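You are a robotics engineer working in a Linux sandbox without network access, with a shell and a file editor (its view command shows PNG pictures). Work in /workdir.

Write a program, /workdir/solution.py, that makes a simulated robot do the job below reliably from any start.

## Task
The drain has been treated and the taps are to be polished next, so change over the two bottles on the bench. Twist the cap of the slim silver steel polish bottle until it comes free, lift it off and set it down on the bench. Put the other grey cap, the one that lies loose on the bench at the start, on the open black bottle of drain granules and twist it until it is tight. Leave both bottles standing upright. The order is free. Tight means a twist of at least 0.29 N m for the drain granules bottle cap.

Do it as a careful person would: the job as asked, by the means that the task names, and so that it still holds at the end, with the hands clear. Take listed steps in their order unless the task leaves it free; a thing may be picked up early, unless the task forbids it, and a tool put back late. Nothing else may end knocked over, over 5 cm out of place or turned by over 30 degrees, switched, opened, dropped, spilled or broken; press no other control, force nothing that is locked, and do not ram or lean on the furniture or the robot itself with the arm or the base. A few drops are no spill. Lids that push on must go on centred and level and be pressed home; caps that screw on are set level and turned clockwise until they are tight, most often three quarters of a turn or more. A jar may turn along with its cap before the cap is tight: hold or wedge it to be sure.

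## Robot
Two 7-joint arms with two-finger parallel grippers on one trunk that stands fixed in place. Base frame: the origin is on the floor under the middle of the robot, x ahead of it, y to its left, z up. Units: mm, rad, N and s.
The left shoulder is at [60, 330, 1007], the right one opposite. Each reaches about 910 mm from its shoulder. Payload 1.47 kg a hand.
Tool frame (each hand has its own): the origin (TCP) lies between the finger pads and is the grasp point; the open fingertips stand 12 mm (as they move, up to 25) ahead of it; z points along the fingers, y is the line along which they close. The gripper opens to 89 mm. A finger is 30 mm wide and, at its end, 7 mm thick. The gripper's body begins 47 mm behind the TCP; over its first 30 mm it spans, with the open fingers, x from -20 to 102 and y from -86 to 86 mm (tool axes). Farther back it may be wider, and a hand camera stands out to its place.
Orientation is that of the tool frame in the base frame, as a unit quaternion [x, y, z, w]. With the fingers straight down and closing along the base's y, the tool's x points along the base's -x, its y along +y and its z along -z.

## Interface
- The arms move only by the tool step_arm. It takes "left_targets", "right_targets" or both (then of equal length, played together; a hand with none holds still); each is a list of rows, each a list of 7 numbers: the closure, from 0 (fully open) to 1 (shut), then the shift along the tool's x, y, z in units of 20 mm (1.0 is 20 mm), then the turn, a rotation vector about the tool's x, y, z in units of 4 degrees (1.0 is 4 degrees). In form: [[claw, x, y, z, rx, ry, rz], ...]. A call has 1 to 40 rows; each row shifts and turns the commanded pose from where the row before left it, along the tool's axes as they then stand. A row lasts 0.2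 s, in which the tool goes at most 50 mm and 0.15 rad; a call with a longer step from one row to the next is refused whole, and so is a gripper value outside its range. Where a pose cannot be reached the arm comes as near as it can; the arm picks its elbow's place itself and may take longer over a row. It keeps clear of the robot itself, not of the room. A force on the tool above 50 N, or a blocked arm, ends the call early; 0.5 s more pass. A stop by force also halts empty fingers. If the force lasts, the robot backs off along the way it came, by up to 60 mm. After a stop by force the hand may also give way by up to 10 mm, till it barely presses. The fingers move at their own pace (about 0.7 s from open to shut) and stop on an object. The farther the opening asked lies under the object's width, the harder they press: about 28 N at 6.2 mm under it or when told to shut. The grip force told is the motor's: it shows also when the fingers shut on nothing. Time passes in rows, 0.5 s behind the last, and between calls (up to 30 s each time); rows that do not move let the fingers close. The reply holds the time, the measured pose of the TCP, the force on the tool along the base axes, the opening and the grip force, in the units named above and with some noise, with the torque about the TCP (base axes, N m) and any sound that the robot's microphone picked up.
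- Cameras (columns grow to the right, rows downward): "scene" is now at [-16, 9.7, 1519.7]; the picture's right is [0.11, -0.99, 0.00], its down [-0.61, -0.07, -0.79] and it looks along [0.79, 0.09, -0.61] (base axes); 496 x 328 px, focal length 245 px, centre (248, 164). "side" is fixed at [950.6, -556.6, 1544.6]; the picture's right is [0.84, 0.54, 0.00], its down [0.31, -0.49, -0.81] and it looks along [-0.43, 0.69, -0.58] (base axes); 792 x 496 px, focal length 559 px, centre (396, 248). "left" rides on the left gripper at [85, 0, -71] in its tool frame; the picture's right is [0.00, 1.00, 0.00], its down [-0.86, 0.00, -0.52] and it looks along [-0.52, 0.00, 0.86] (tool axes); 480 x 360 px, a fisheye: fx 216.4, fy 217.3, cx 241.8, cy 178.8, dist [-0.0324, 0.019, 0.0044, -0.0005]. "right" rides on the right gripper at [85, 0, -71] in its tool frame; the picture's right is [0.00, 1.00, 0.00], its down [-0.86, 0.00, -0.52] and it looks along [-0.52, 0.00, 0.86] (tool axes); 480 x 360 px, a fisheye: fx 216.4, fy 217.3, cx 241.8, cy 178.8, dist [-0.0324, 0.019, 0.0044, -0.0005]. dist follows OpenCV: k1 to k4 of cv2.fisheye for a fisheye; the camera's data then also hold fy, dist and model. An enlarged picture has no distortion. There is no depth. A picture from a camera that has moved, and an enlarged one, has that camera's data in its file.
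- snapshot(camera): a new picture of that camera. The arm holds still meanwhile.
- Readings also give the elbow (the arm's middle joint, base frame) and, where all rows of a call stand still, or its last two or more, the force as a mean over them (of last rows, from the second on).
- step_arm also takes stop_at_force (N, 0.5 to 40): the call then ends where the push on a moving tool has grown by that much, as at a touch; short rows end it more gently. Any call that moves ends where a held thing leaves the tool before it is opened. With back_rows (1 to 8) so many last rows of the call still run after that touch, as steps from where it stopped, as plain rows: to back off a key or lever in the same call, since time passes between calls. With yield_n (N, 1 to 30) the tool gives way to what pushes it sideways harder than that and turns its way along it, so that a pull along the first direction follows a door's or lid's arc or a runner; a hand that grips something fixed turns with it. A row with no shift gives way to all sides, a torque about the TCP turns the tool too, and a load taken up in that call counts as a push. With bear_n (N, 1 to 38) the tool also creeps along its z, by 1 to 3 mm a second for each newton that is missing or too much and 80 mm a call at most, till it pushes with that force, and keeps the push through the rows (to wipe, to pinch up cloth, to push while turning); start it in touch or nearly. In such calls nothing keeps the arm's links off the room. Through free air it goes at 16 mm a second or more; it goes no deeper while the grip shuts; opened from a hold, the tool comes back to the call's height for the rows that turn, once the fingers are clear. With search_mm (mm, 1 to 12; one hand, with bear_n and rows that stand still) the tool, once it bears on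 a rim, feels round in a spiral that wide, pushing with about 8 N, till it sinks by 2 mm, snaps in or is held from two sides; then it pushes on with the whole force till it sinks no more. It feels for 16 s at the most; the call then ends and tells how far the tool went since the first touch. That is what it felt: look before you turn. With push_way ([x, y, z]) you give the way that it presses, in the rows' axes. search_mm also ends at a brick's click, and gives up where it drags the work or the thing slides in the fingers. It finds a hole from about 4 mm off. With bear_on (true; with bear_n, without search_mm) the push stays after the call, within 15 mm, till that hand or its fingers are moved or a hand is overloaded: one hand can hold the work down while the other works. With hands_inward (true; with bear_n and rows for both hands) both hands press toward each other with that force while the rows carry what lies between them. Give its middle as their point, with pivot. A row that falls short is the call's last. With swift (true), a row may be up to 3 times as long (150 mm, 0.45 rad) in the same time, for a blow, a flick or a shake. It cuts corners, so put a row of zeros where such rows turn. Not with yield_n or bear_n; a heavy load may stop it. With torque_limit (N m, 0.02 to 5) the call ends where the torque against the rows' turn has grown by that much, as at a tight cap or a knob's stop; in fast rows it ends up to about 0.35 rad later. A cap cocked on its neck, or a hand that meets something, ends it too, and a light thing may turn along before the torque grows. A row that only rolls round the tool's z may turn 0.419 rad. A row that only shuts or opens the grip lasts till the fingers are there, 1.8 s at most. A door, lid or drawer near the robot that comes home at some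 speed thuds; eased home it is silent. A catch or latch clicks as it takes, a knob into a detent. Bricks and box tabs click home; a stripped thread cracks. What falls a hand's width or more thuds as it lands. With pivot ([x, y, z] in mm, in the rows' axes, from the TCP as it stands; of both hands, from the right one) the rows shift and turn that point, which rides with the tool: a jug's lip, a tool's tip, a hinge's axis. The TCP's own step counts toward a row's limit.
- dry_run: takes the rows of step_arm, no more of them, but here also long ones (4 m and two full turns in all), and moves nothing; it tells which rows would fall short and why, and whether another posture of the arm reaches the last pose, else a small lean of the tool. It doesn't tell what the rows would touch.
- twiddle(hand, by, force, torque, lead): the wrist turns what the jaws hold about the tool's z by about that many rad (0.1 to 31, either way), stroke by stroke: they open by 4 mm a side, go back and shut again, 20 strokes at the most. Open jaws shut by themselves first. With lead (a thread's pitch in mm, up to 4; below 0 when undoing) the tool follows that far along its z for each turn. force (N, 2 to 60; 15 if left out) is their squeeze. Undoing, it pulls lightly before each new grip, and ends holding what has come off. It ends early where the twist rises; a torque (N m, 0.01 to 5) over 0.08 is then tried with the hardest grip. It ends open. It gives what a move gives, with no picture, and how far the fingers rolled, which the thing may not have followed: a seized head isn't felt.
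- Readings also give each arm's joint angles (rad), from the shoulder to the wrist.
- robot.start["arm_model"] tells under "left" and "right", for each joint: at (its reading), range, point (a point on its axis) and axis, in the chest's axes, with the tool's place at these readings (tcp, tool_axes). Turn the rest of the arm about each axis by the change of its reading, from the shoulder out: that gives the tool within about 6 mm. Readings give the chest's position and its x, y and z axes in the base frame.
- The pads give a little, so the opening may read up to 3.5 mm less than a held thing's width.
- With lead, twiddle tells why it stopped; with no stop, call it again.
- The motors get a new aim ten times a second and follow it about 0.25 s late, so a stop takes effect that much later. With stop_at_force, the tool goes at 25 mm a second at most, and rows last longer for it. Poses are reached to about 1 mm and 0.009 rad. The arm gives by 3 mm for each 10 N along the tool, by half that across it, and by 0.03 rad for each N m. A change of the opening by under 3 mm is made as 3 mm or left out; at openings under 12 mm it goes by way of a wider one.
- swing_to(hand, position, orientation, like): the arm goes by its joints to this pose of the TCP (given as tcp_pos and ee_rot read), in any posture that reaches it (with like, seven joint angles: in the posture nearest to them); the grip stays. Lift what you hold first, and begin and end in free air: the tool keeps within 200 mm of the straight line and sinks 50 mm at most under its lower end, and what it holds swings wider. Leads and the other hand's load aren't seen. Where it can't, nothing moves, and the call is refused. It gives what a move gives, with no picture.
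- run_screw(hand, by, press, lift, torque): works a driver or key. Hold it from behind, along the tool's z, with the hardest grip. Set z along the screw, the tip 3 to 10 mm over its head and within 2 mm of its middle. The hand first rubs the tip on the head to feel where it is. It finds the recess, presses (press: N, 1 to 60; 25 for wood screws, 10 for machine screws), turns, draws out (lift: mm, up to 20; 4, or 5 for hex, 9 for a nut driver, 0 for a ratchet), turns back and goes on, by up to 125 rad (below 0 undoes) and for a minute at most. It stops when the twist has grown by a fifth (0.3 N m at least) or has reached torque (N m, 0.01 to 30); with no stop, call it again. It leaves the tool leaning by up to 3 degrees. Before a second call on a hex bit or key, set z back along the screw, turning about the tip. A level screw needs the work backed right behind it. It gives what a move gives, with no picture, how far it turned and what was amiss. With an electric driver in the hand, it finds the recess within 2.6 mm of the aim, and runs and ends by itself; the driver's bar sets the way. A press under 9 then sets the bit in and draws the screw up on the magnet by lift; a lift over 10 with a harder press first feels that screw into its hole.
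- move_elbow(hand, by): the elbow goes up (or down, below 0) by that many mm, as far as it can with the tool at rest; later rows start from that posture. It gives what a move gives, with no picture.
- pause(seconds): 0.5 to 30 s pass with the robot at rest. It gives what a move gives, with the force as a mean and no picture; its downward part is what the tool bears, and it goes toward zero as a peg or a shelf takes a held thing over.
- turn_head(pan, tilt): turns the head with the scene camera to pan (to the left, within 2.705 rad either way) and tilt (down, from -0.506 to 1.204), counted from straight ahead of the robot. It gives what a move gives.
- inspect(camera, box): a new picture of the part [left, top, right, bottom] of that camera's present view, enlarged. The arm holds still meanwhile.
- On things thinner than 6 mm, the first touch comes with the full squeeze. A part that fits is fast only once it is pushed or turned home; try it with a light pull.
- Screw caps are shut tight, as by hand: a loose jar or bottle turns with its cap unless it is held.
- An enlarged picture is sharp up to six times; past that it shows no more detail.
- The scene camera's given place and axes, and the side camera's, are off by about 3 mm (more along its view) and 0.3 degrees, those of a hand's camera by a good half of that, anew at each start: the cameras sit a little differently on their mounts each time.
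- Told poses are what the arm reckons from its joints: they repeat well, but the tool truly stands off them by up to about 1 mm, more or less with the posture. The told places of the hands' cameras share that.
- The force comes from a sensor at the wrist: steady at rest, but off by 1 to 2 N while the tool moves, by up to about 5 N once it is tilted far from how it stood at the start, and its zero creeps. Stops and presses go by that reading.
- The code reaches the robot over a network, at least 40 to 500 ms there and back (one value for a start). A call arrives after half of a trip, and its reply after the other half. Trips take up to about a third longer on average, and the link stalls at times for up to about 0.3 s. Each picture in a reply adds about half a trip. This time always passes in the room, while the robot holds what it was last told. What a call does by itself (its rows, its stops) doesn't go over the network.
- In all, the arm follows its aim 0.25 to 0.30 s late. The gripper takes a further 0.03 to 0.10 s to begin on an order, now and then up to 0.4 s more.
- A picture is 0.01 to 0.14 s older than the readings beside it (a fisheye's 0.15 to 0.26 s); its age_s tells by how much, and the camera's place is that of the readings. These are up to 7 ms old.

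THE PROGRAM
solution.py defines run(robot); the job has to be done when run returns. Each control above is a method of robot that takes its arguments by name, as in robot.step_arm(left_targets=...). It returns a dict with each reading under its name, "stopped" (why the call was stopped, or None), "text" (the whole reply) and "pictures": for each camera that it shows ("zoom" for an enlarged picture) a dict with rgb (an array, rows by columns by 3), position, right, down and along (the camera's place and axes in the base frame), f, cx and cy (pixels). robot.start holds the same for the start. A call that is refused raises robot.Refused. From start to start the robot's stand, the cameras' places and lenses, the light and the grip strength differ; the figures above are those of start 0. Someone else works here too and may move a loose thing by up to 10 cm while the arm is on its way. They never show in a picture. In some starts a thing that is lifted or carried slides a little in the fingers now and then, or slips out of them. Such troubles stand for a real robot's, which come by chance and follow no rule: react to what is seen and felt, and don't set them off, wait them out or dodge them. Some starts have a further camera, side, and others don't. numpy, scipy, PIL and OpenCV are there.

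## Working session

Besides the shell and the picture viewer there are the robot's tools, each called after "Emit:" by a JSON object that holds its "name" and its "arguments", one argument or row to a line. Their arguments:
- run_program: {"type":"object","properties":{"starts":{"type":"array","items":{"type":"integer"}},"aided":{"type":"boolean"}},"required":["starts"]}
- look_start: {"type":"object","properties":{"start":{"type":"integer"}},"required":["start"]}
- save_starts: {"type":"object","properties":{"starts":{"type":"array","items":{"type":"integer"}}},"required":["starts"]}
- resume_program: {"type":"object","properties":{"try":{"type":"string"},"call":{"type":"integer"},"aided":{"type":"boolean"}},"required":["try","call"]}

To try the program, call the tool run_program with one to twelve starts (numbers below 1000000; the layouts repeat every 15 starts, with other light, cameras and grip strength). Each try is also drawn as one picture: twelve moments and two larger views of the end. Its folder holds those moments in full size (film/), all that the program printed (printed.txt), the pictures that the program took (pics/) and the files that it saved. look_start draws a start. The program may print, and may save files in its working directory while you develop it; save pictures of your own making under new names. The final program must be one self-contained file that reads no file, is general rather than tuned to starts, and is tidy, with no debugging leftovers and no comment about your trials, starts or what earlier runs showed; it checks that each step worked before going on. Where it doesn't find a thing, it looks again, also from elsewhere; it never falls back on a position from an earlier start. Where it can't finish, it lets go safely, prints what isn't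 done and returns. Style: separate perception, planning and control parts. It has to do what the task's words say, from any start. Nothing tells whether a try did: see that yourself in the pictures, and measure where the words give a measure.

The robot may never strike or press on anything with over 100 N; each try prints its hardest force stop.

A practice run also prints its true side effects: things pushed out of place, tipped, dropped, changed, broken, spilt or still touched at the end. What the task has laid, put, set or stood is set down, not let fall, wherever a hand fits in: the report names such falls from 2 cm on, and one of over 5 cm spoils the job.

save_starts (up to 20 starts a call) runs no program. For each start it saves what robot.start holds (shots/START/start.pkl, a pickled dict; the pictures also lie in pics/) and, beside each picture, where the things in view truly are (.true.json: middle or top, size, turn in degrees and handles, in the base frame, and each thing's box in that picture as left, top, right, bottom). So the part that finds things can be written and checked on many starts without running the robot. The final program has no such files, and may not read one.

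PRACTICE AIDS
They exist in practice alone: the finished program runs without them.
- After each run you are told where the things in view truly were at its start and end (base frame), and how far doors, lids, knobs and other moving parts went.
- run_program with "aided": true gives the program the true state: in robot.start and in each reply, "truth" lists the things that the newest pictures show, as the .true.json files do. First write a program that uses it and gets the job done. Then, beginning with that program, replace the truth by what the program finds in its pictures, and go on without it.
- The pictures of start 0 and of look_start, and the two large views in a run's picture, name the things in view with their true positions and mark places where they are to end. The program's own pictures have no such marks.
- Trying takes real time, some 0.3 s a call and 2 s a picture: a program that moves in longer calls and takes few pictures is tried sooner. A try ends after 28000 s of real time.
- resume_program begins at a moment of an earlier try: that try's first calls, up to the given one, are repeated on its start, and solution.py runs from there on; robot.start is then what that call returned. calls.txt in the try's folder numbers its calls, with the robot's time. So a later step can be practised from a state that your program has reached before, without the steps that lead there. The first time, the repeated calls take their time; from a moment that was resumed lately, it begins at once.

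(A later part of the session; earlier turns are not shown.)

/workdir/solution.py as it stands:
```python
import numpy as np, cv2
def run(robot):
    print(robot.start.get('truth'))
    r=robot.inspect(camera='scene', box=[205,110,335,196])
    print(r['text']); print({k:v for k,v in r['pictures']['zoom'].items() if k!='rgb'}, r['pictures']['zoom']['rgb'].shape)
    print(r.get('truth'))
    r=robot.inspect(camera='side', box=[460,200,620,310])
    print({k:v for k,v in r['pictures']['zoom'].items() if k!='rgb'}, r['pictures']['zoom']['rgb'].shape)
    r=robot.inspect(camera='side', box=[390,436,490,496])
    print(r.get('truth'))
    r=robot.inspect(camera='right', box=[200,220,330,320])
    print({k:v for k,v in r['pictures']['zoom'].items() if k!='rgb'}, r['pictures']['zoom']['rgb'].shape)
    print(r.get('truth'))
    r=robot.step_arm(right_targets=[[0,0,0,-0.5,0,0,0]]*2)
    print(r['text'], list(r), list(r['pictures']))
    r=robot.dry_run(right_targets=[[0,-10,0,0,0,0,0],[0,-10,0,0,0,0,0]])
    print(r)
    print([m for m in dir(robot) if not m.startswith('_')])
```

View /workdir/runs/002_start0/pics/001_zoom.png

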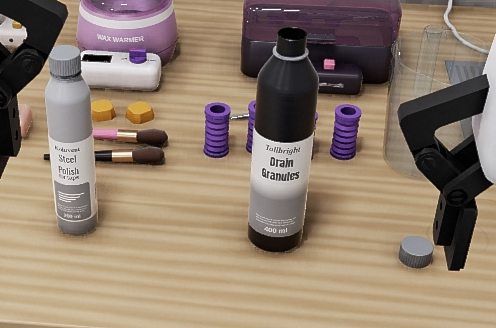

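View /workdir/runs/002_start0/pics/002_zoom.png

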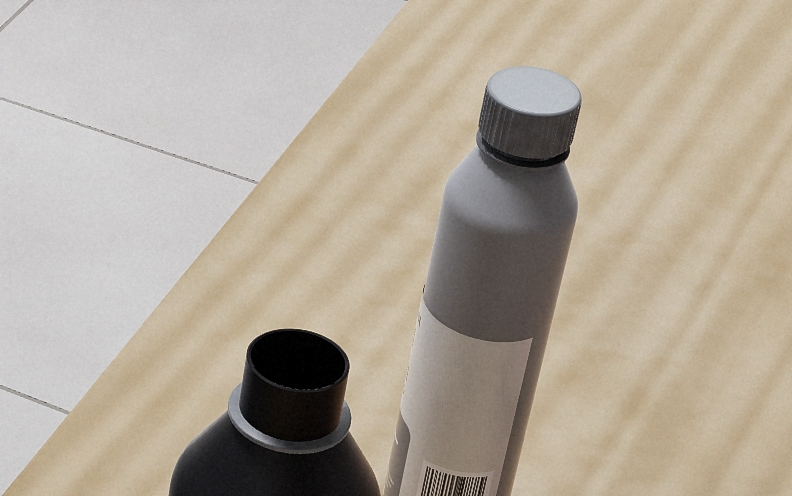

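View /workdir/runs/002_start0/pics/004_zoom.png

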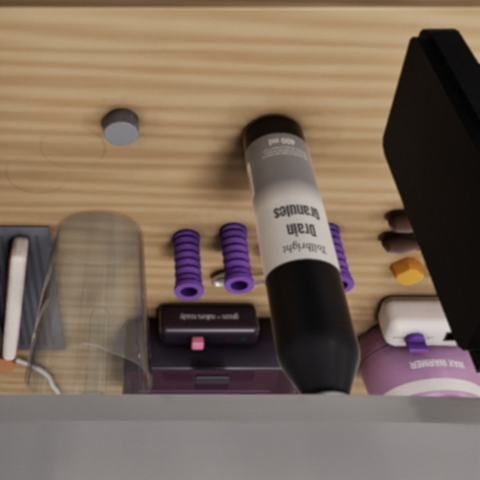

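View /workdir/runs/002_start0/film.png

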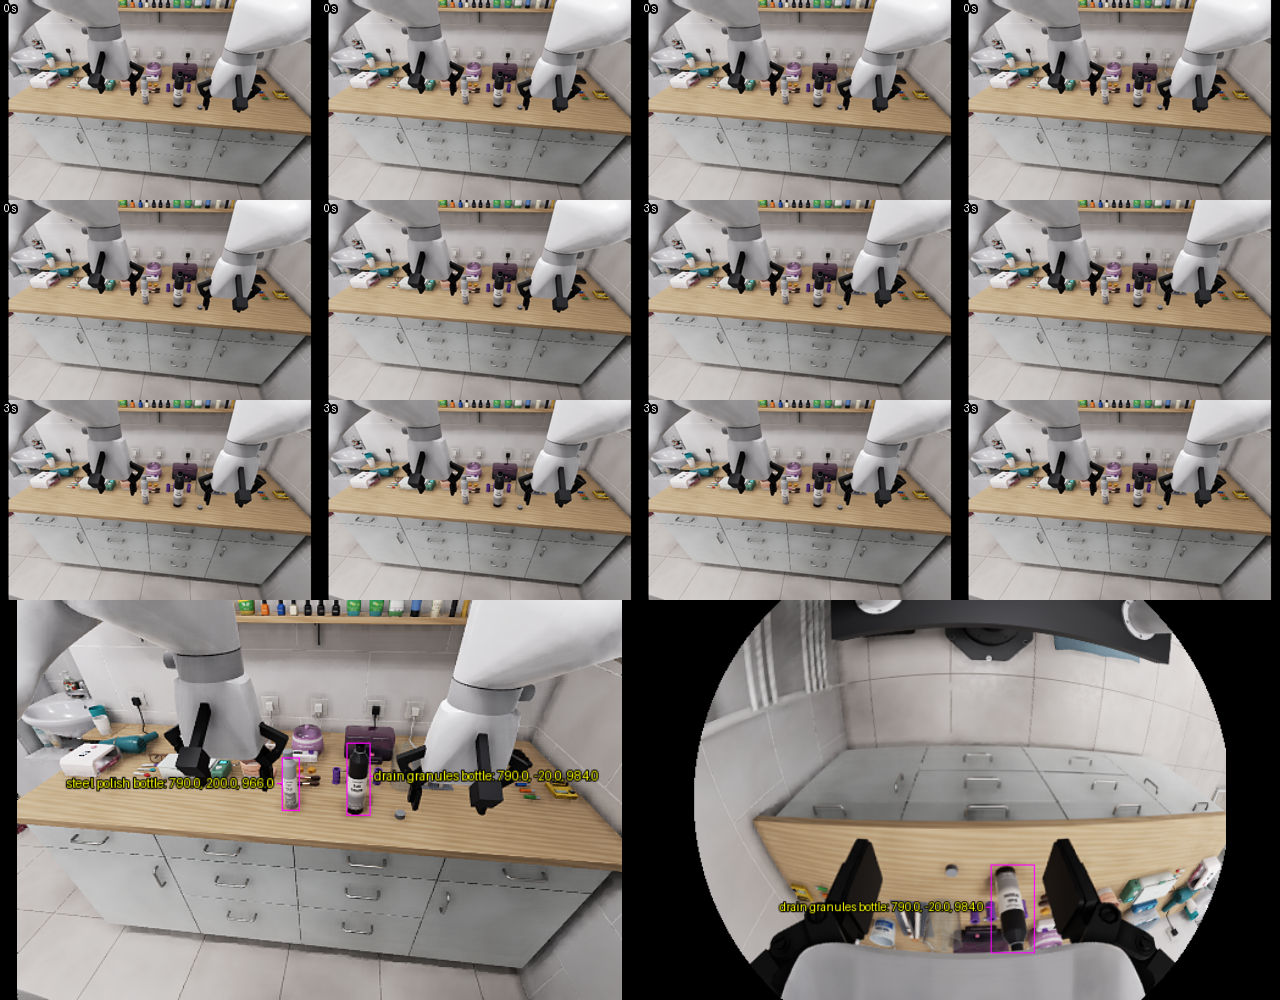

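```bash
mkdir -p /workdir/dev; cd /workdir; cat > dev/util.py <<'EOF'
import json, numpy as np, cv2, pickle
def load_pic(path):
    d=json.load(open(path.replace('.png','.json')))
    d={k:(np.array(v) if isinstance(v,list) else v) for k,v in d.items()}
    d['rgb']=cv2.imread(path)[:,:,::-1].copy()
    return d
def ray(p,u,v):
    x=(u-p['cx'])/p['f']; y=(v-p['cy'])/p.get('fy',p['f'])
    d=x*p['right']+y*p['down']+p['along']
    return d/np.linalg.norm(d)
def onz(p,u,v,z):
    d=ray(p,u,v); return p['position']+d*(z-p['position'][2])/d[2]
def proj(p,X):
    q=np.asarray(X,float)-p['position']
    z=q@p['along']
    return np.stack([p['cx']+p['f']*(q@p['right'])/z, p['cy']+p.get('fy',p['f'])*(q@p['down'])/z],-1)
EOF
python3 -c "
import sys; sys.path.insert(0,'dev')
from util import *
p=load_pic('runs/002_start0/pics/001_zoom.png')
print('cap top',onz(p,416,245,877),'bottle',proj(p,[790,-20,860]),proj(p,[790,-20,1108]),proj(p,[790,200,1076]))
print('edge',onz(p,5,316,860),onz(p,100,326,860))
print('rollers',onz(p,216,152,860),onz(p,343,155,860),'glass',onz(p,420,180,860),'brush',onz(p,160,163,860),onz(p,45,158,860))
p=load_pic('shots/0/pics/000_scene.png')
print('edge',onz(p,100,184,860),onz(p,400,211,860), 'wall',onz(p,250,105,860),onz(p,496,195,860),onz(p,420,115,860))
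print('shelf',[onz(p,250,17,z) for z in (1300,1350,1400)])
p=load_pic('runs/002_start0/pics/002_zoom.png')
print(onz(p,246,355,1108),onz(p,349,362,1108),onz(p,487,88,1076),onz(p,581,97,1076))
p=load_pic('shots/0/pics/000_side.png')
print('cap',onz(p,437,470,877))
for s in range(20):
  p=load_pic(f'shots/{s}/pics/000_side.png'); print(p['position'],p['f'])
"

```

```text
cap top [ 771.84713763 -171.74261477  877.        ] bottle [272.45952409 236.3362221 ] [291.09188845  34.05328803] [64.21835045 51.67590539]
edge [634.24919745 243.5840895  860.        ] [631.07443601 146.68239167 860.        ]
rollers [947.67686039  53.44404696 860.        ] [ 958.81920112 -103.73084344  860.        ] glass [ 915.99275365 -193.32910275  860.        ] brush [916.15496946 120.10186192 860.        ] [910.85474732 262.62872957 860.        ]
edge [635.80608545 676.16418764 860.        ] [ 622.09510574 -457.85999079  860.        ] wall [1444.84606446  161.54074804  860.        ] [ 745.91151824 -848.49399211  860.        ] [1417.91567707 -856.15185713  860.        ]
shelf [array([1826.83056349,  204.33915406, 1300.        ]), array([1407.43353038,  160.04257826, 1350.        ]), array([ 988.03649727,  115.74600246, 1400.        ])]
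[ 776.96929915  -26.2926542  1108.        ] [ 802.04337682  -14.0034948  1108.        ] [ 775.80537121  191.84355325 1076.        ] [ 804.70432426  203.49527359 1076.        ]
cap [ 767.6356409  -167.37935397  877.        ]
[ 950.6 -556.6 1544.6] 559.3
[1040.3 -400.7 1535.6] 565.6
[ 561.9 1021.4 1605.7] 681.4
[ 411.8 1250.5 1816. ] 681.4
[1118.  -288.6 1516.5] 546.0
[ 606.5 -651.9 1568.4] 584.9
[ 837.2   35.6 1901.4] 542.3
[ 458.8 -596.7 1623.1] 602.0
[ 268.1 -585.7 1581.8] 681.4
[1099.3 -326.1 1512.3] 570.2
[ 671.5  -21.5 2276.1] 681.4
[ 739.9 -481.9 1721.5] 586.9
[  89.3 -694.5 1908.1] 681.4
[ 876.4 -511.  1622.7] 545.1
[ 311.2  940.1 1685. ] 681.4
[ 461.7 -651.5 1576. ] 652.1
[ 377.9 -608.2 1580.7] 621.0
[ 836.2 -546.7 1595.6] 483.0
[ 468.2 -591.1 1669.3] 648.6
[1069.3 -699.6 1823.5] 681.4
```

```bash
cd /workdir; cat > dev/kin.py <<'EOF'
import numpy as np
from scipy.spatial.transform import Rotation as Rot
def rodr(a,t):
    K=np.array([[0,-a[2],a[1]],[a[2],0,-a[0]],[-a[1],a[0],0]])
    return np.eye(3)+np.sin(t)*K+(1-np.cos(t))*K@K
class Chain:
    def __init__(s,m,chest):
        s.at=np.array(m['at']); s.rng=np.array(m['range']); s.pt=np.array(m['point'])+chest
        s.ax=np.array(m['axis']); s.ax/=np.linalg.norm(s.ax,axis=1)[:,None]
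        s.tcp=np.array(m['tcp'])+chest; s.R=Rot.from_matrix(np.array(m['tool_axes']).T).as_matrix()
    def fk(s,q):
        R=np.eye(3); t=np.zeros(3); P=[];A=[]
        for i in range(7):
            p=R@s.pt[i]+t; a=R@s.ax[i]; P.append(p);A.append(a)
            Q=rodr(a,q[i]-s.at[i]); R=Q@R; t=Q@(t-p)+p
        return R@s.tcp+t,R@s.R,np.array(P),np.array(A)
    def ik(s,p,R,q,it=60):
        q=np.array(q,float)
        for k in range(it):
            pp,RR,P,A=s.fk(q)
            e=np.r_[p-pp,200*Rot.from_matrix(R@RR.T).as_rotvec()]
            if np.linalg.norm(e)<0.2: break
            J=np.vstack([np.cross(A,pp-P).T,200*A.T])
            dq=J.T@np.linalg.solve(J@J.T+100*np.eye(6),e)
            dq*=min(1,0.3/np.abs(dq).max())
            q=np.clip(q+dq,s.rng[:,0],s.rng[:,1])
        return q,np.linalg.norm(e)
def att(az,pitch,camup):
    az,pitch=np.radians([az,pitch])
    z=np.array([np.cos(az)*np.cos(pitch),np.sin(az)*np.cos(pitch),-np.sin(pitch)])
    y=np.array([-np.sin(az),np.cos(az),0])*(-1 if camup else 1)
    return np.column_stack([np.cross(y,z),y,z])
EOF
cat > dev/t1.py <<'EOF'
import sys,pickle; sys.path.insert(0,'dev')
from kin import *
np.set_printoptions(precision=2,suppress=True,linewidth=200)
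d=pickle.load(open('shots/0/start.pkl','rb'))
C={h:Chain(d['arm_model'][h],np.array(d['chest position'])) for h in('left','right')}
def go(h,q,p1,R1,n=20):
    p0,R0,_,_=C[h].fk(q); rv=Rot.from_matrix(R1@R0.T).as_rotvec()
    for k in range(1,n+1):
        q,e=C[h].ik(p0+(p1-p0)*k/n,Rot.from_rotvec(rv*k/n).as_matrix()@R0,q)
    return q,e
for pitch in (25,35,45):
  q0=C['right'].at.copy(); q0[6]+=np.pi
  q0,e=go('right',q0,np.array([780,-20,1125.]),att(23,pitch,True))
  print('pitch',pitch)
  for sg in (-1,1):
    q=q0
    for az in range(23,23+sg*60,sg*10):
      q,e=go('right',q,np.array([790,-20,1125.])-8*att(az,0,True)[:,2],att(az,pitch,True),5)
      print(az,q,round(e,1),C['right'].fk(q)[2][[3,5]].round().ravel())
      if e>1: break
print('left hold')
for az in (-20,-30,-40,-50,-60):
  q,e=go('left',C['left'].at,np.array([790,-20,960.]),att(az,20,False)); print(az,q,round(e,1),C['left'].fk(q)[2][[3,5]].round().ravel())
EOF
python3 dev/t1.py
```

```text
pitch 25
23 [ 0.57  0.51 -0.16  1.49  0.46  0.01 -0.38] 0.0 [ 224. -235. 1237.  538.  -96. 1165.]
13 [ 0.95  0.61 -0.66  1.48  0.41  0.05 -0.02] 0.0 [ 204. -184. 1223.  533.  -78. 1160.]
3 [ 1.17  0.78 -1.02  1.43  0.41  0.18  0.29] 0.0 [ 190. -139. 1195.  529.  -55. 1163.]
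-7 [ 1.24  0.95 -1.24  1.33  0.4   0.36  0.55] 0.0 [ 187. -110. 1163.  528.  -28. 1170.]
-17 [ 1.22  1.08 -1.36  1.16  0.36  0.6   0.77] 0.0 [ 198.  -99. 1134.  531.    4. 1180.]
-27 [ 1.1   1.18 -1.42  0.87  0.32  0.9   0.96] 0.0 [ 230. -109. 1112.  539.   38. 1190.]
23 [ 0.57  0.51 -0.16  1.49  0.46  0.01 -0.38] 0.0 [ 224. -235. 1237.  538.  -96. 1165.]
33 [ 0.19  0.52  0.31  1.46  0.56  0.07 -0.74] 0.0 [ 242. -279. 1237.  548. -116. 1179.]
43 [-0.03  0.57  0.57  1.41  0.63  0.21 -1.01] 0.0 [ 257. -308. 1229.  564. -143. 1193.]
53 [-0.14  0.64  0.67  1.31  0.64  0.41 -1.17] 0.0 [ 271. -326. 1217.  587. -173. 1202.]
63 [-0.16  0.74  0.71  1.14  0.59  0.65 -1.25] 0.0 [ 290. -333. 1195.  616. -203. 1208.]
73 [-0.12  0.9   0.71  0.86  0.52  0.93 -1.28] 0.0 [ 317. -326. 1158.  650. -229. 1209.]
pitch 35
23 [ 0.7   0.55 -0.38  1.35  0.44  0.33 -0.28] 0.0 [ 221. -221. 1232.  550.  -99. 1207.]
13 [ 0.89  0.61 -0.63  1.34  0.31  0.35  0.06] 0.0 [ 212. -193. 1224.  544.  -81. 1204.]
3 [ 1.02  0.7  -0.85  1.28  0.23  0.44  0.35] 0.0 [ 206. -166. 1208.  541.  -59. 1208.]
-7 [ 1.08  0.82 -0.99  1.16  0.19  0.59  0.59] 0.0 [ 209. -145. 1187.  540.  -32. 1215.]
-17 [ 1.05  0.94 -1.07  0.96  0.17  0.81  0.79] 0.0 [ 226. -136. 1160.  544.   -1. 1223.]
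-27 [ 0.79  1.12 -0.99  0.4   0.1   1.2   0.99] 0.9 [ 286. -165. 1110.  552.   29. 1231.]
23 [ 0.7   0.55 -0.38  1.35  0.44  0.33 -0.28] 0.0 [ 221. -221. 1232.  550.  -99. 1207.]
33 [ 0.51  0.53 -0.16  1.32  0.59  0.39 -0.6 ] 0.0 [ 233. -244. 1233.  560. -118. 1215.]
43 [ 0.36  0.55 -0.01  1.25  0.7   0.53 -0.86] 0.0 [ 246. -261. 1229.  576. -141. 1226.]
53 [ 0.25  0.62  0.07  1.12  0.76  0.71 -1.04] 0.0 [ 264. -273. 1216.  598. -166. 1235.]
63 [ 0.18  0.73  0.13  0.92  0.76  0.92 -1.15] 0.0 [ 289. -282. 1191.  625. -192. 1241.]
73 [ 0.09  1.05  0.49  0.39  0.4   1.21 -1.08] 1.1 [ 334. -279. 1111.  657. -221. 1236.]
pitch 45
23 [ 0.69  0.63 -0.46  1.12  0.41  0.67 -0.2 ] 0.0 [ 237. -213. 1216.  568.  -98. 1247.]
13 [ 0.79  0.67 -0.6   1.1   0.31  0.68  0.06] 0.0 [ 232. -196. 1209.  561.  -78. 1246.]
3 [ 0.86  0.74 -0.72  1.02  0.24  0.76  0.31] 0.0 [ 234. -180. 1197.  558.  -56. 1248.]
-7 [ 0.87  0.84 -0.81  0.87  0.2   0.9   0.54] 0.0 [ 245. -168. 1175.  558.  -31. 1253.]
-17 [ 0.7   1.04 -0.75  0.4   0.12  1.2   0.76] 0.8 [ 290. -182. 1123.  562.   -6. 1260.]
-27 [ 0.67  1.1  -0.73  0.27  0.05  1.34  0.93] 23.2 [ 300. -184. 1105.  555.    6. 1254.]
23 [ 0.69  0.63 -0.46  1.12  0.41  0.67 -0.2 ] 0.0 [ 237. -213. 1216.  568.  -98. 1247.]
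33 [ 0.57  0.63 -0.33  1.09  0.51  0.72 -0.45] 0.0 [ 247. -229. 1215.  578. -118. 1251.]
43 [ 0.46  0.66 -0.22  1.    0.59  0.82 -0.67] 0.0 [ 262. -242. 1207.  594. -138. 1258.]
53 [ 0.36  0.74 -0.14  0.84  0.65  0.98 -0.84] 0.0 [ 284. -254. 1188.  613. -160. 1264.]
63 [ 0.2   0.99  0.22  0.39  0.39  1.22 -0.86] 1.0 [ 326. -264. 1124.  639. -188. 1264.]
left hold
-20 [ 0.71  0.88 -0.37  1.51  0.04 -0.42 -2.87] 0.0 [ 267.  176. 1155.  556.   87.  976.]
-30 [ 0.33  0.86  0.11  1.49 -0.23 -0.43 -3.05] 0.2 [ 301.  243. 1159.  570.  115.  973.]
-40 [-0.02  0.97  0.52  1.42 -0.66 -0.32 -3.05] 0.1 [ 328.  309. 1135.  597.  151.  973.]
-50 [ 2.75 -1.52 -1.73  1.28 -1.52  0.21 -3.05] 8.8 [ 351.  393. 1013.  627.  180.  973.]
-60 [ 2.8  -1.87 -1.22  1.24 -1.57  0.61 -3.05] 103.3 [345. 379. 937. 634. 185. 980.]
```

```bash
cd /workdir; cat > dev/xlib.py <<'EOF'
import numpy as np, cv2
from scipy.spatial.transform import Rotation as Rot
np.set_printoptions(precision=2,suppress=True,linewidth=200)
EOF
sed -n '3,$p' dev/kin.py >> dev/xlib.py
cat >> dev/xlib.py <<'EOF'
UP=np.array([0,0,1.])
def head(az): return np.array([np.cos(np.radians(az)),np.sin(np.radians(az)),0])
class Bot:
    def __init__(s,robot):
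        s.robot=robot; s.r=robot.start; s.claw={'left':0,'right':0}
        for h in s.claw:
            s.claw[h]=1. if s.r[h+'_gripper_force']>5 else float(np.clip(1-s.r[h+'_opening']/88.9,0,1))
        s.n=0
        if 'arm_model' in s.r: s.C={h:Chain(s.r['arm_model'][h],np.array(s.r['chest position'])) for h in('left','right')}
    def call(s,name,**k):
        r=getattr(s.robot,name)(**k); s.n+=1
        if 'left_tcp_pos' in r: s.r=r
        extra=[l for l in r['text'].split('\n') if not l.startswith(('time','left_','right_','chest','head pan','right joints','left joints'))]
        if name not in('inspect',) and (extra or r['stopped']): print('   ',name,r['stopped'],extra)
        return r
    def pose(s,h): return np.array(s.r[h+'_tcp_pos']),Rot.from_quat(s.r[h+'_ee_rot']).as_matrix()
    def show(s,h,tag=''):
        r=s.r; p,R=s.pose(h)
        print(s.n,tag,h[0],'t',r['time'],p,'az %.1f pit %.1f roll %.1f'%(np.degrees(np.arctan2(R[1,2],R[0,2])),-np.degrees(np.arcsin(R[2,2])),np.degrees(np.arcsin(R[2,1]))),'F',r[h+'_wrist_force'],'T',r[h+'_wrist_torque'],'w',r[h+'_opening'],r[h+'_gripper_force'],'q',np.array(r[h+'_joint angles']))
    def swing(s,h,p,R,like=None):
        k={} if like is None else {'like':[float(x) for x in like]}
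        return s.call('swing_to',hand=h,position=[float(x) for x in p],orientation=Rot.from_matrix(R).as_quat().tolist(),**k)
    def rows(s,h,poses,start=None):
        p,R=start or s.pose(h); out=[]
        for p1,R1 in poses:
            out.append([s.claw[h]]+(R.T@(p1-p)/20).tolist()+(np.degrees(Rot.from_matrix(R.T@R1).as_rotvec())/4).tolist()); p,R=p1,R1
        return out
    def move(s,h,p1,R1=None,step=25,turn=5,**k):
        p,R=s.pose(h); R1=R if R1 is None else R1; p1=np.array(p1,float)
        rv=Rot.from_matrix(R1@R.T).as_rotvec()
        n=int(min(40,max(1,np.ceil(np.linalg.norm(p1-p)/step),np.ceil(np.degrees(np.linalg.norm(rv))/turn))))
        rows=s.rows(h,[(p+(p1-p)*i/n,Rot.from_rotvec(rv*i/n).as_matrix()@R) for i in range(1,n+1)])
        return s.call('step_arm',**{h+'_targets':rows},**k)
    def orbit(s,h,c,deg,dz=0,turn=3,**k):
        p,R=s.pose(h); n=int(np.ceil(abs(deg)/turn)); P=[]
        for i in range(1,n+1):
            Q=rodr(UP,np.radians(deg)*i/n); P.append((c+Q@(p-c)+UP*dz*i/n,Q@R))
        return s.call('step_arm',**{h+'_targets':s.rows(h,P)},**k)
    def grip(s,h,c,n=1):
        s.claw[h]=c
        return s.call('step_arm',**{h+'_targets':[[c,0,0,0,0,0,0]]*n})
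    def zoom(s,cam,box): return s.call('inspect',camera=cam,box=[int(x) for x in box])['pictures']['zoom']
    def snap(s,cam): return s.call('snapshot',camera=cam)['pictures'][cam]
def proj(p,X):
    q=np.asarray(X,float)-p['position']; x,y,z=q@p['right'],q@p['down'],q@p['along']
    if p.get('model')=='fisheye':
        r=np.hypot(x,y); t=np.arctan2(r,z); k=p['dist']; td=t*(1+k[0]*t**2+k[1]*t**4+k[2]*t**6+k[3]*t**8)
        return np.stack([p['cx']+p['f']*td*x/r,p['cy']+p['fy']*td*y/r],-1)
    return np.stack([p['cx']+p['f']*x/z,p['cy']+p.get('fy',p['f'])*y/z],-1)
def around(p,X,w,h=None):
    u,v=proj(p,X); h=h or w; H,W=p['rgb'].shape[:2]
    u=np.clip(u,w,W-w); v=np.clip(v,h,H-h)
    return [u-w,v-h,u+w,v+h]
EOF
cat > dev/e1.py <<'EOF'
def run(robot):
    b=Bot(robot); side=robot.start['pictures']['side']
    B=np.array([790,-20,860.]); K=np.array([770,-170,860.])
    q,e=b.C['right'].ik(np.array([600,-330,1100.]),att(5,35,True),[0,0.2,0,0.8,0,0,0]); print(q,e)
    b.swing('right',[600,-330,1100],att(5,35,True),q); b.show('right')
    q,e=b.C['left'].ik(np.array([620,380,1060.]),att(-35,20,False),[0,0.6,0.5,1.2,-1,-0.3,2.8]); print(q,e)
    b.swing('left',[620,380,1060],att(-35,20,False),q); b.show('left')
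    b.call('turn_head',pan=0.0,tilt=0.65)
    sc=b.snap('scene'); b.snap('left'); b.snap('right'); b.snap('side')
    for c in (0.2,0.4,0.5,0.6,0.8,0):
        b.grip('right',c); b.show('right',c)
    R=att(-40,20,False)
    b.move('left',[620,200,1060],R); b.show('left')
    b.move('left',B+100*UP-120*R[:,2],R); b.show('left'); b.snap('left')
    b.move('left',B+100*UP-6*R[:,2],R,step=15,stop_at_force=5); b.show('left'); b.snap('left')
    b.grip('left',1); b.show('left'); b.snap('left'); b.snap('side')
    R=att(12,35,True)
    b.move('right',K+100*UP-60*head(12),R); b.show('right'); p=b.snap('right'); b.zoom('right',around(p,K+18*UP,40))
    b.snap('side')
EOF
cat dev/xlib.py dev/e1.py > solution.py
```

```text
(no output)
```

Emit:
{"name": "run_program", "arguments": {
  "starts": [0]
}}

```text
start 0: the program ran to its end; ended at 39 s after 25 calls; force stops 0; side effects: drain granules is still touched; picture: runs/003_start0/film.png
truly, at the start (base frame, mm): steel polish bottle middle [790.0, 200.0, 966.0], turned -90.0 degrees; drain granules bottle middle [790.0, -20.0, 984.0], turned -90.0 degrees
truly, at the end (base frame, mm): steel polish bottle middle [790.0, 200.0, 966.0], turned -90.0 degrees; drain granules bottle middle [790.0, -21.0, 984.0], turned -90.0 degrees; drain granules bottle cap middle [770.0, -170.0, 869.0], turned -90.0 degrees; heated roller middle [950.0, -49.0, 890.0], turned -90.0 degrees; heated roller middle [962.0, 3.0, 890.0], turned -90.0 degrees; heated roller middle [950.0, 55.0, 890.0], turned -90.0 degrees; heated roller middle [962.0, -101.0, 890.0], turned -90.0 degrees; steel polish bottle cap middle [790.0, 200.0, 1067.0], turned -90.0 degrees; make-up brush middle [913.0, 190.0, 870.0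], turned -86.0 degrees; bench jug middle [975.0, -200.0, 932.0], turned 0.0 degrees; bench third top drawer middle [856.0, -70.0, 722.0], slid to 0.0 (shut 0.0, open 400.0); teaspoon middle [1030.0, 0.0, 867.0], turned -86.0 degrees; make-up brush middle [962.0, 190.0, 870.0], turned -95.0 degrees; wax block middle [1020.0, 160.0, 867.0], turned -50.0 degrees; roller heater switch middle [1112.0, -85.0, 900.0], slid to 0.0 (shut 0.0, open 18.0); wax block middle [1020.0, 210.0, 867.0], turned -70.0 degrees
truly, parts that move: ultraviolet steriliser box start button slides from 0 (shut) to 3 (open) mm: -0 at the start, -0 to -0 on the way, -0 at the end; brush washer switch slides from 0 (shut) to 18 (open) mm: 0 at the start, 0 to 0 on the way, 0 at the end; brush washer pad turns from 0 (shut) to 360 (open) degrees: 0 at the start, 0 to 0 on the way, 0 at the end; bench second top drawer slides from 0 (shut) to 400 (open) mm: 0 at the start, 0 to 0 on the way, 0 at the end; ultraviolet steriliser box lid turns from 0 (shut) to 100 (open) degrees: -0 at the start, -0 to -0 on the way, -0 at the end; bench third top drawer slides from 0 (shut) to 400 (open) mm: 0 at the start, 0 to 0 on the way, 0 at the end; wax warmer dial turns from 0 (shut) to 180 (open) degrees: 0 at the start, 0 to 0 on the way, 0 at the end; roller heater switch slides from 0 (shut) to 18 (open) mm: 0 at the start, 0 to 0 on the way, 0 at the end
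[ 0.26 -0.3  -0.24  2.44  0.14  0.04 -0.23] 0.07187518086544308
1  r t 3.4 [ 599.8 -329.8 1099.4] az 5.1 pit 35.0 roll -0.1 F [0.3, -0.5, -0.1] T [0.07, 0.04, 0.07] w 88.7 0.0 q [ 0.26 -0.3  -0.24  2.44  0.15  0.04 -0.24]
[-0.58  0.35  0.04  1.93 -1.6  -1.03  3.05] 205.87090892173552
2  l t 9.8 [ 619.7  380.1 1059.5] az -34.9 pit 20.0 roll 0.2 F [0.0, -0.2, 0.1] T [0.02, 0.01, 0.03] w 88.7 0.0 q [-1.8   1.    1.73  2.36 -0.04  0.1   2.09]
    snapshot None ['taken']
    snapshot None ['taken']
    snapshot None ['taken']
    snapshot None ['taken']
8 0.2 r t 13.7 [ 600.  -329.5 1099.5] az 5.0 pit 35.1 roll 0.0 F [0.4, -0.5, 0.0] T [0.08, 0.05, 0.08] w 70.9 0.0 q [ 0.26 -0.3  -0.24  2.44  0.15  0.04 -0.24]
9 0.4 r t 14.9 [ 600.  -329.5 1099.6] az 5.0 pit 35.1 roll 0.0 F [0.5, -0.5, 0.0] T [0.08, 0.07, 0.08] w 52.8 0.0 q [ 0.26 -0.3  -0.24  2.44  0.15  0.04 -0.24]
10 0.5 r t 16.0 [ 600.  -329.5 1099.6] az 5.0 pit 35.1 roll 0.0 F [0.5, -0.7, 0.0] T [0.1, 0.06, 0.11] w 44.1 0.2 q [ 0.26 -0.3  -0.24  2.44  0.15  0.04 -0.24]
11 0.6 r t 17.3 [ 600.  -329.5 1099.6] az 5.0 pit 35.1 roll 0.0 F [0.4, -0.6, 0.0] T [0.09, 0.05, 0.1] w 35.9 0.0 q [ 0.26 -0.3  -0.24  2.44  0.15  0.04 -0.24]
12 0.8 r t 18.4 [ 600.  -329.5 1099.6] az 5.0 pit 35.1 roll 0.0 F [0.6, -0.5, -0.1] T [0.08, 0.06, 0.08] w 18.1 0.1 q [ 0.26 -0.3  -0.24  2.44  0.15  0.04 -0.24]
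13 0 r t 20.0 [ 600.  -329.5 1099.6] az 5.0 pit 35.0 roll 0.0 F [0.5, -0.5, 0.0] T [0.08, 0.06, 0.08] w 88.7 0.0 q [ 0.26 -0.3  -0.24  2.44  0.15  0.04 -0.24]
14  l t 22.4 [ 620.8  199.8 1061.5] az -39.9 pit 20.0 roll -0.1 F [-0.3, -0.1, -0.2] T [0.01, -0.02, 0.03] w 88.7 0.0 q [-1.44  0.8   1.73  2.43  0.11 -0.21  2.19]
15  l t 24.8 [ 703.6   52.7 1001.8] az -39.8 pit 20.1 roll 0.0 F [0.3, 0.0, -0.2] T [-0.01, -0.02, -0.01] w 88.7 0.0 q [-0.58  0.83  1.2   2.02  0.2  -0.43  2.18]
    snapshot None ['taken']
17  l t 30.5 [784.9 -17.1 961.7] az -40.5 pit 19.8 roll -0.4 F [-0.3, -0.3, -0.2] T [0.01, -0.04, 0.05] w 88.7 0.0 q [-0.18  1.04  0.96  1.52  0.24 -0.31  2.1 ]
    snapshot None ['taken']
19  l t 32.8 [784.9 -17.3 962.4] az -40.4 pit 19.7 roll -0.2 F [-0.6, -0.6, 2.3] T [0.07, -0.09, 0.05] w 56.4 26.8 q [-0.17  1.04  0.96  1.52  0.24 -0.32  2.1 ]
    snapshot None ['taken']
    snapshot None ['taken']
22  r t 38.2 [ 712.1 -183.7  961.4] az 12.0 pit 35.0 roll -0.1 F [0.3, -0.3, 0.1] T [0.05, 0.07, 0.07] w 88.7 0.0 q [-0.33  0.53  0.86  1.94  1.12 -0.46 -1.28]
    snapshot None ['taken']
    snapshot None ['taken']
```

```bash
cd /workdir; ls runs/003_start0/pics/*.png; cat > dev/mont.py <<'EOF'
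import sys,cv2,numpy as np
out=sys.argv[1]; cols=int(sys.argv[2]); h=int(sys.argv[3]); fs=sys.argv[4:]
ims=[]
for f in fs:
    i=cv2.imread(f); i=cv2.resize(i,(round(i.shape[1]*h/i.shape[0]),h),interpolation=cv2.INTER_AREA)
    cv2.putText(i,f.split('/')[-1][:-4],(3,14),0,0.5,(0,255,255),1); ims.append(i)
rows=[np.hstack(ims[k:k+cols]) for k in range(0,len(ims),cols)]
W=max(r.shape[1] for r in rows)
cv2.imwrite(out,np.vstack([np.pad(r,((0,0),(0,W-r.shape[1]),(0,0))) for r in rows]))
EOF
python3 dev/mont.py pics/m.png 3 330 $(ls runs/003_start0/pics/*.png | grep -v 000_)
```

```text
runs/003_start0/pics/000_left.png
runs/003_start0/pics/000_right.png
runs/003_start0/pics/000_scene.png
runs/003_start0/pics/000_side.png
runs/003_start0/pics/005_scene.png
runs/003_start0/pics/006_left.png
runs/003_start0/pics/007_right.png
runs/003_start0/pics/008_side.png
runs/003_start0/pics/019_left.png
runs/003_start0/pics/022_left.png
runs/003_start0/pics/024_left.png
runs/003_start0/pics/025_side.png
runs/003_start0/pics/028_right.png
runs/003_start0/pics/029_zoom.png
runs/003_start0/pics/030_side.png
```

View /workdir/pics/m.png

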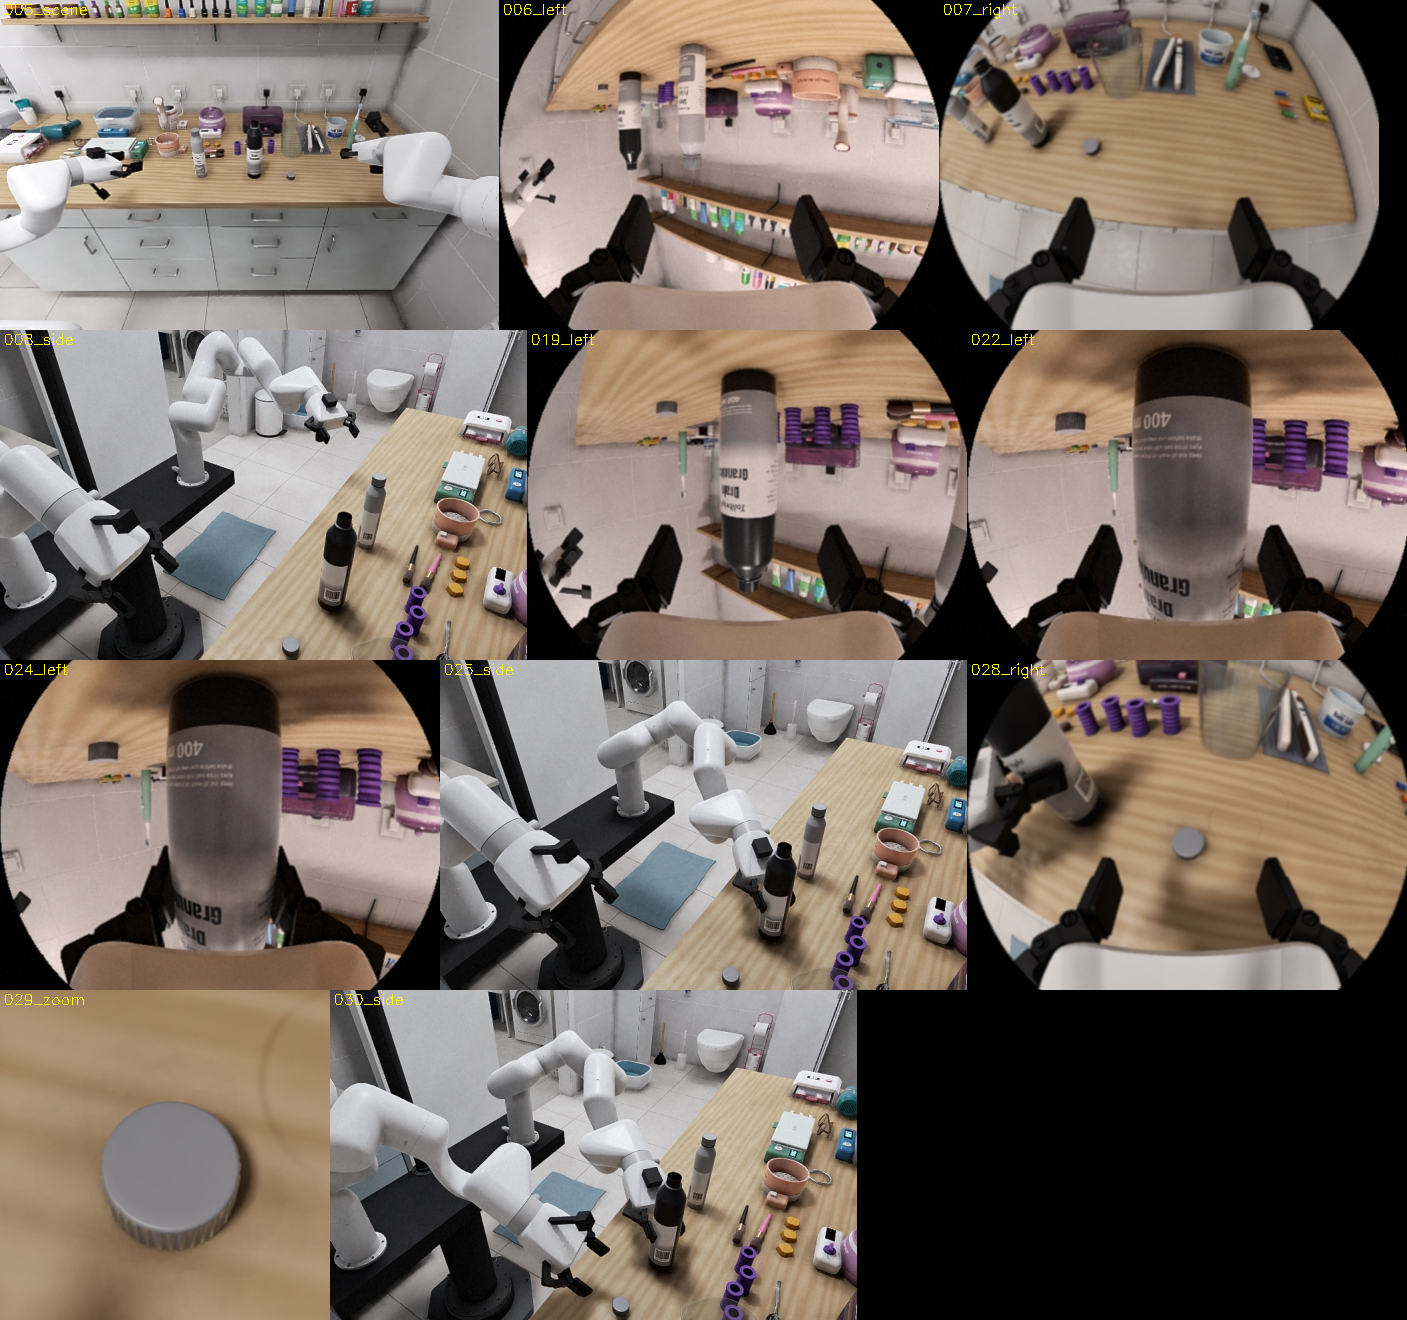

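```bash
cd /workdir; tail -12 runs/003_start0/calls.txt; cat > dev/e2.py <<'EOF'
def run(robot):
    b=Bot(robot); b.n=30
    B=np.array([790,-21,860.]); K=np.array([770,-170,860.])
    R=att(12,35,True)
    b.grip('right',0.4); b.show('right')
    P=K-7.5*head(12)
    b.move('right',P+45*UP,R); b.show('right'); p=b.snap('right'); b.zoom('right',around(p,K+18*UP,60))
    b.move('right',P+20*UP,R,step=2,stop_at_force=3); b.show('right')
    b.call('pause',seconds=0.5); b.show('right')
    p,_=b.pose('right'); b.move('right',p+3*UP,R); b.show('right')
    b.zoom('right',[180,180,300,300])
    b.grip('right',1); b.show('right')
    b.zoom('right',[180,180,300,300])
    p,_=b.pose('right'); b.move('right',p+30*UP,R,step=10); b.show('right')
    b.zoom('right',[180,180,300,300])
    R=att(25,35,True)
    b.move('right',[730,-130,1170],R); b.show('right')
    b.move('right',B+(248+28+15)*UP-50*head(25),R); b.show('right')
    p=b.snap('right'); b.zoom('right',around(p,B+248*UP,40)); b.zoom('right',[180,180,300,300])
    sc=b.snap('scene'); b.zoom('scene',around(sc,B+260*UP,42,28))
    sd=b.snap('side'); b.zoom('side',around(sd,B+260*UP,90,56))
EOF
cat dev/xlib.py dev/e2.py > solution.py
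```

```text
14 22.4 s step_arm
15 24.8 s step_arm
16 25.0 s snapshot
17 30.5 s step_arm
18 30.7 s snapshot
19 32.8 s step_arm
20 33.0 s snapshot
21 33.4 s snapshot
22 38.2 s step_arm
23 38.4 s snapshot
24 38.7 s inspect
25 39.1 s snapshot
```

Emit:
{"name": "resume_program", "arguments": {
  "try": "003_start0",
  "call": 25
}}

```text
start 0: the program ran to its end; ended at 61 s after 21 calls; force stops 0; side effects: drain granules is still touched; drain granules/cap is still touched; picture: runs/004_start0/film.png
truly, at the start (base frame, mm): steel polish bottle middle [790.0, 200.0, 966.0], turned -90.0 degrees; drain granules bottle middle [790.0, -20.0, 984.0], turned -90.0 degrees
truly, at the end (base frame, mm): steel polish bottle middle [790.0, 200.0, 966.0], turned -90.0 degrees; drain granules bottle middle [790.0, -21.0, 984.0], turned -90.0 degrees; drain granules bottle cap middle [752.0, -39.0, 1133.0], turned -77.0 degrees; heated roller middle [950.0, -49.0, 890.0], turned -90.0 degrees; heated roller middle [962.0, 3.0, 890.0], turned -90.0 degrees; heated roller middle [950.0, 55.0, 890.0], turned -90.0 degrees; heated roller middle [962.0, -101.0, 890.0], turned -90.0 degrees; steel polish bottle cap middle [790.0, 200.0, 1067.0], turned -90.0 degrees; make-up brush middle [913.0, 190.0, 870.0], turned -86.0 degrees; bench third top drawer middle [856.0, -70.0, 722.0], slid to 0.0 (shut 0.0, open 400.0); bench jug middle [975.0, -200.0, 932.0], turned 0.0 degrees; teaspoon middle [1030.0, 0.0, 867.0], turned -86.0 degrees; make-up brush middle [962.0, 190.0, 870.0], turned -95.0 degrees; wax block middle [1020.0, 160.0, 867.0], turned -50.0 degrees; roller heater switch middle [1112.0, -85.0, 900.0], slid to 0.0 (shut 0.0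, open 18.0); wax block middle [1020.0, 210.0, 867.0], turned -70.0 degrees
truly, parts that move: ultraviolet steriliser box start button slides from 0 (shut) to 3 (open) mm: -0 at the start, -0 to -0 on the way, -0 at the end; brush washer switch slides from 0 (shut) to 18 (open) mm: 0 at the start, 0 to 0 on the way, 0 at the end; brush washer pad turns from 0 (shut) to 360 (open) degrees: 0 at the start, 0 to 0 on the way, 0 at the end; bench second top drawer slides from 0 (shut) to 400 (open) mm: 0 at the start, 0 to 0 on the way, 0 at the end; ultraviolet steriliser box lid turns from 0 (shut) to 100 (open) degrees: -0 at the start, -0 to -0 on the way, -0 at the end; bench third top drawer slides from 0 (shut) to 400 (open) mm: 0 at the start, 0 to 0 on the way, 0 at the end; wax warmer dial turns from 0 (shut) to 180 (open) degrees: 0 at the start, 0 to 0 on the way, 0 at the end; straightener arm turns from 0 (shut) to 9 (open) degrees: 9 at the start, 9 to 9 on the way, 9 at the end
31  r t 41.4 [ 712.  -182.6  960.2] az 12.0 pit 35.0 roll -0.1 F [0.5, -0.3, 0.1] T [0.05, 0.09, 0.07] w 53.6 0.1 q [-0.33  0.53  0.86  1.94  1.12 -0.46 -1.27]
32  r t 43.0 [ 763.1 -172.1  905.9] az 12.0 pit 35.0 roll -0.1 F [0.2, -0.7, 0.2] T [0.07, 0.06, 0.11] w 53.6 0.0 q [-0.21  0.78  0.78  1.72  1.03 -0.5  -1.32]
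    snapshot None ['taken']
    step_arm stopped in row 13 (right hand): the force on the tool changed by as much as was asked; the commanded pose now lies on the row's line, as far along as the tool got ["stopped in row 13 (right hand): the force on the tool changed by as much as was asked; the commanded pose now lies on the row's line, as far along as the tool got"]
35  r t 47.2 [ 762.2 -171.8  884.4] az 12.0 pit 35.0 roll 0.0 F [0.8, -0.3, 0.7] T [0.05, 0.05, 0.09] w 53.6 0.0 q [-0.23  0.84  0.8   1.74  0.93 -0.55 -1.26]
36  r t 48.4 [ 762.2 -171.8  884.4] az 12.0 pit 35.0 roll -0.1 F [0.3, -0.5, 0.4] T [0.05, 0.06, 0.08] w 53.6 0.1 q [-0.24  0.84  0.8   1.74  0.93 -0.55 -1.26]
37  r t 49.4 [ 762.3 -171.7  887.5] az 11.5 pit 34.6 roll 0.6 F [0.3, -0.3, 0.1] T [0.05, 0.07, 0.05] w 53.6 0.1 q [-0.23  0.84  0.8   1.74  0.92 -0.56 -1.26]
39  r t 51.0 [ 762.3 -171.9  887.4] az 11.7 pit 34.6 roll 0.5 F [0.3, -0.4, 0.4] T [0.05, 0.09, 0.06] w 33.2 27.4 q [-0.23  0.84  0.8   1.74  0.92 -0.56 -1.26]
41  r t 52.9 [ 762.9 -171.7  917.4] az 12.1 pit 35.3 roll -0.1 F [0.5, -0.4, -0.1] T [0.06, 0.07, 0.08] w 33.2 27.9 q [-0.16  0.73  0.71  1.7   1.12 -0.45 -1.35]
43  r t 56.8 [ 729.2 -130.2 1169.4] az 24.9 pit 35.0 roll -0.1 F [0.2, -0.4, 0.0] T [0.05, 0.05, 0.07] w 33.2 27.7 q [ 0.65  0.2  -0.4   1.68  0.56  0.36 -0.56]
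44  r t 58.5 [ 745.4  -41.6 1151.5] az 25.4 pit 35.1 roll -0.1 F [0.2, -0.4, 0.3] T [0.03, 0.09, 0.06] w 33.2 28.1 q [ 0.74  0.37 -0.4   1.52  0.46  0.33 -0.36]
    snapshot None ['taken']
    snapshot None ['taken']
    snapshot None ['taken']
```

```bash
cd /workdir; python3 dev/mont.py pics/m.png 4 330 $(ls runs/004_start0/pics/*.png | grep -v 000_ | tail -12); ls runs/004_start0/pics/*.png | wc -l; tail -3 runs/004_start0/calls.txt
```

```text
13
44 60.2 s inspect
45 60.5 s snapshot
46 60.9 s inspect
```

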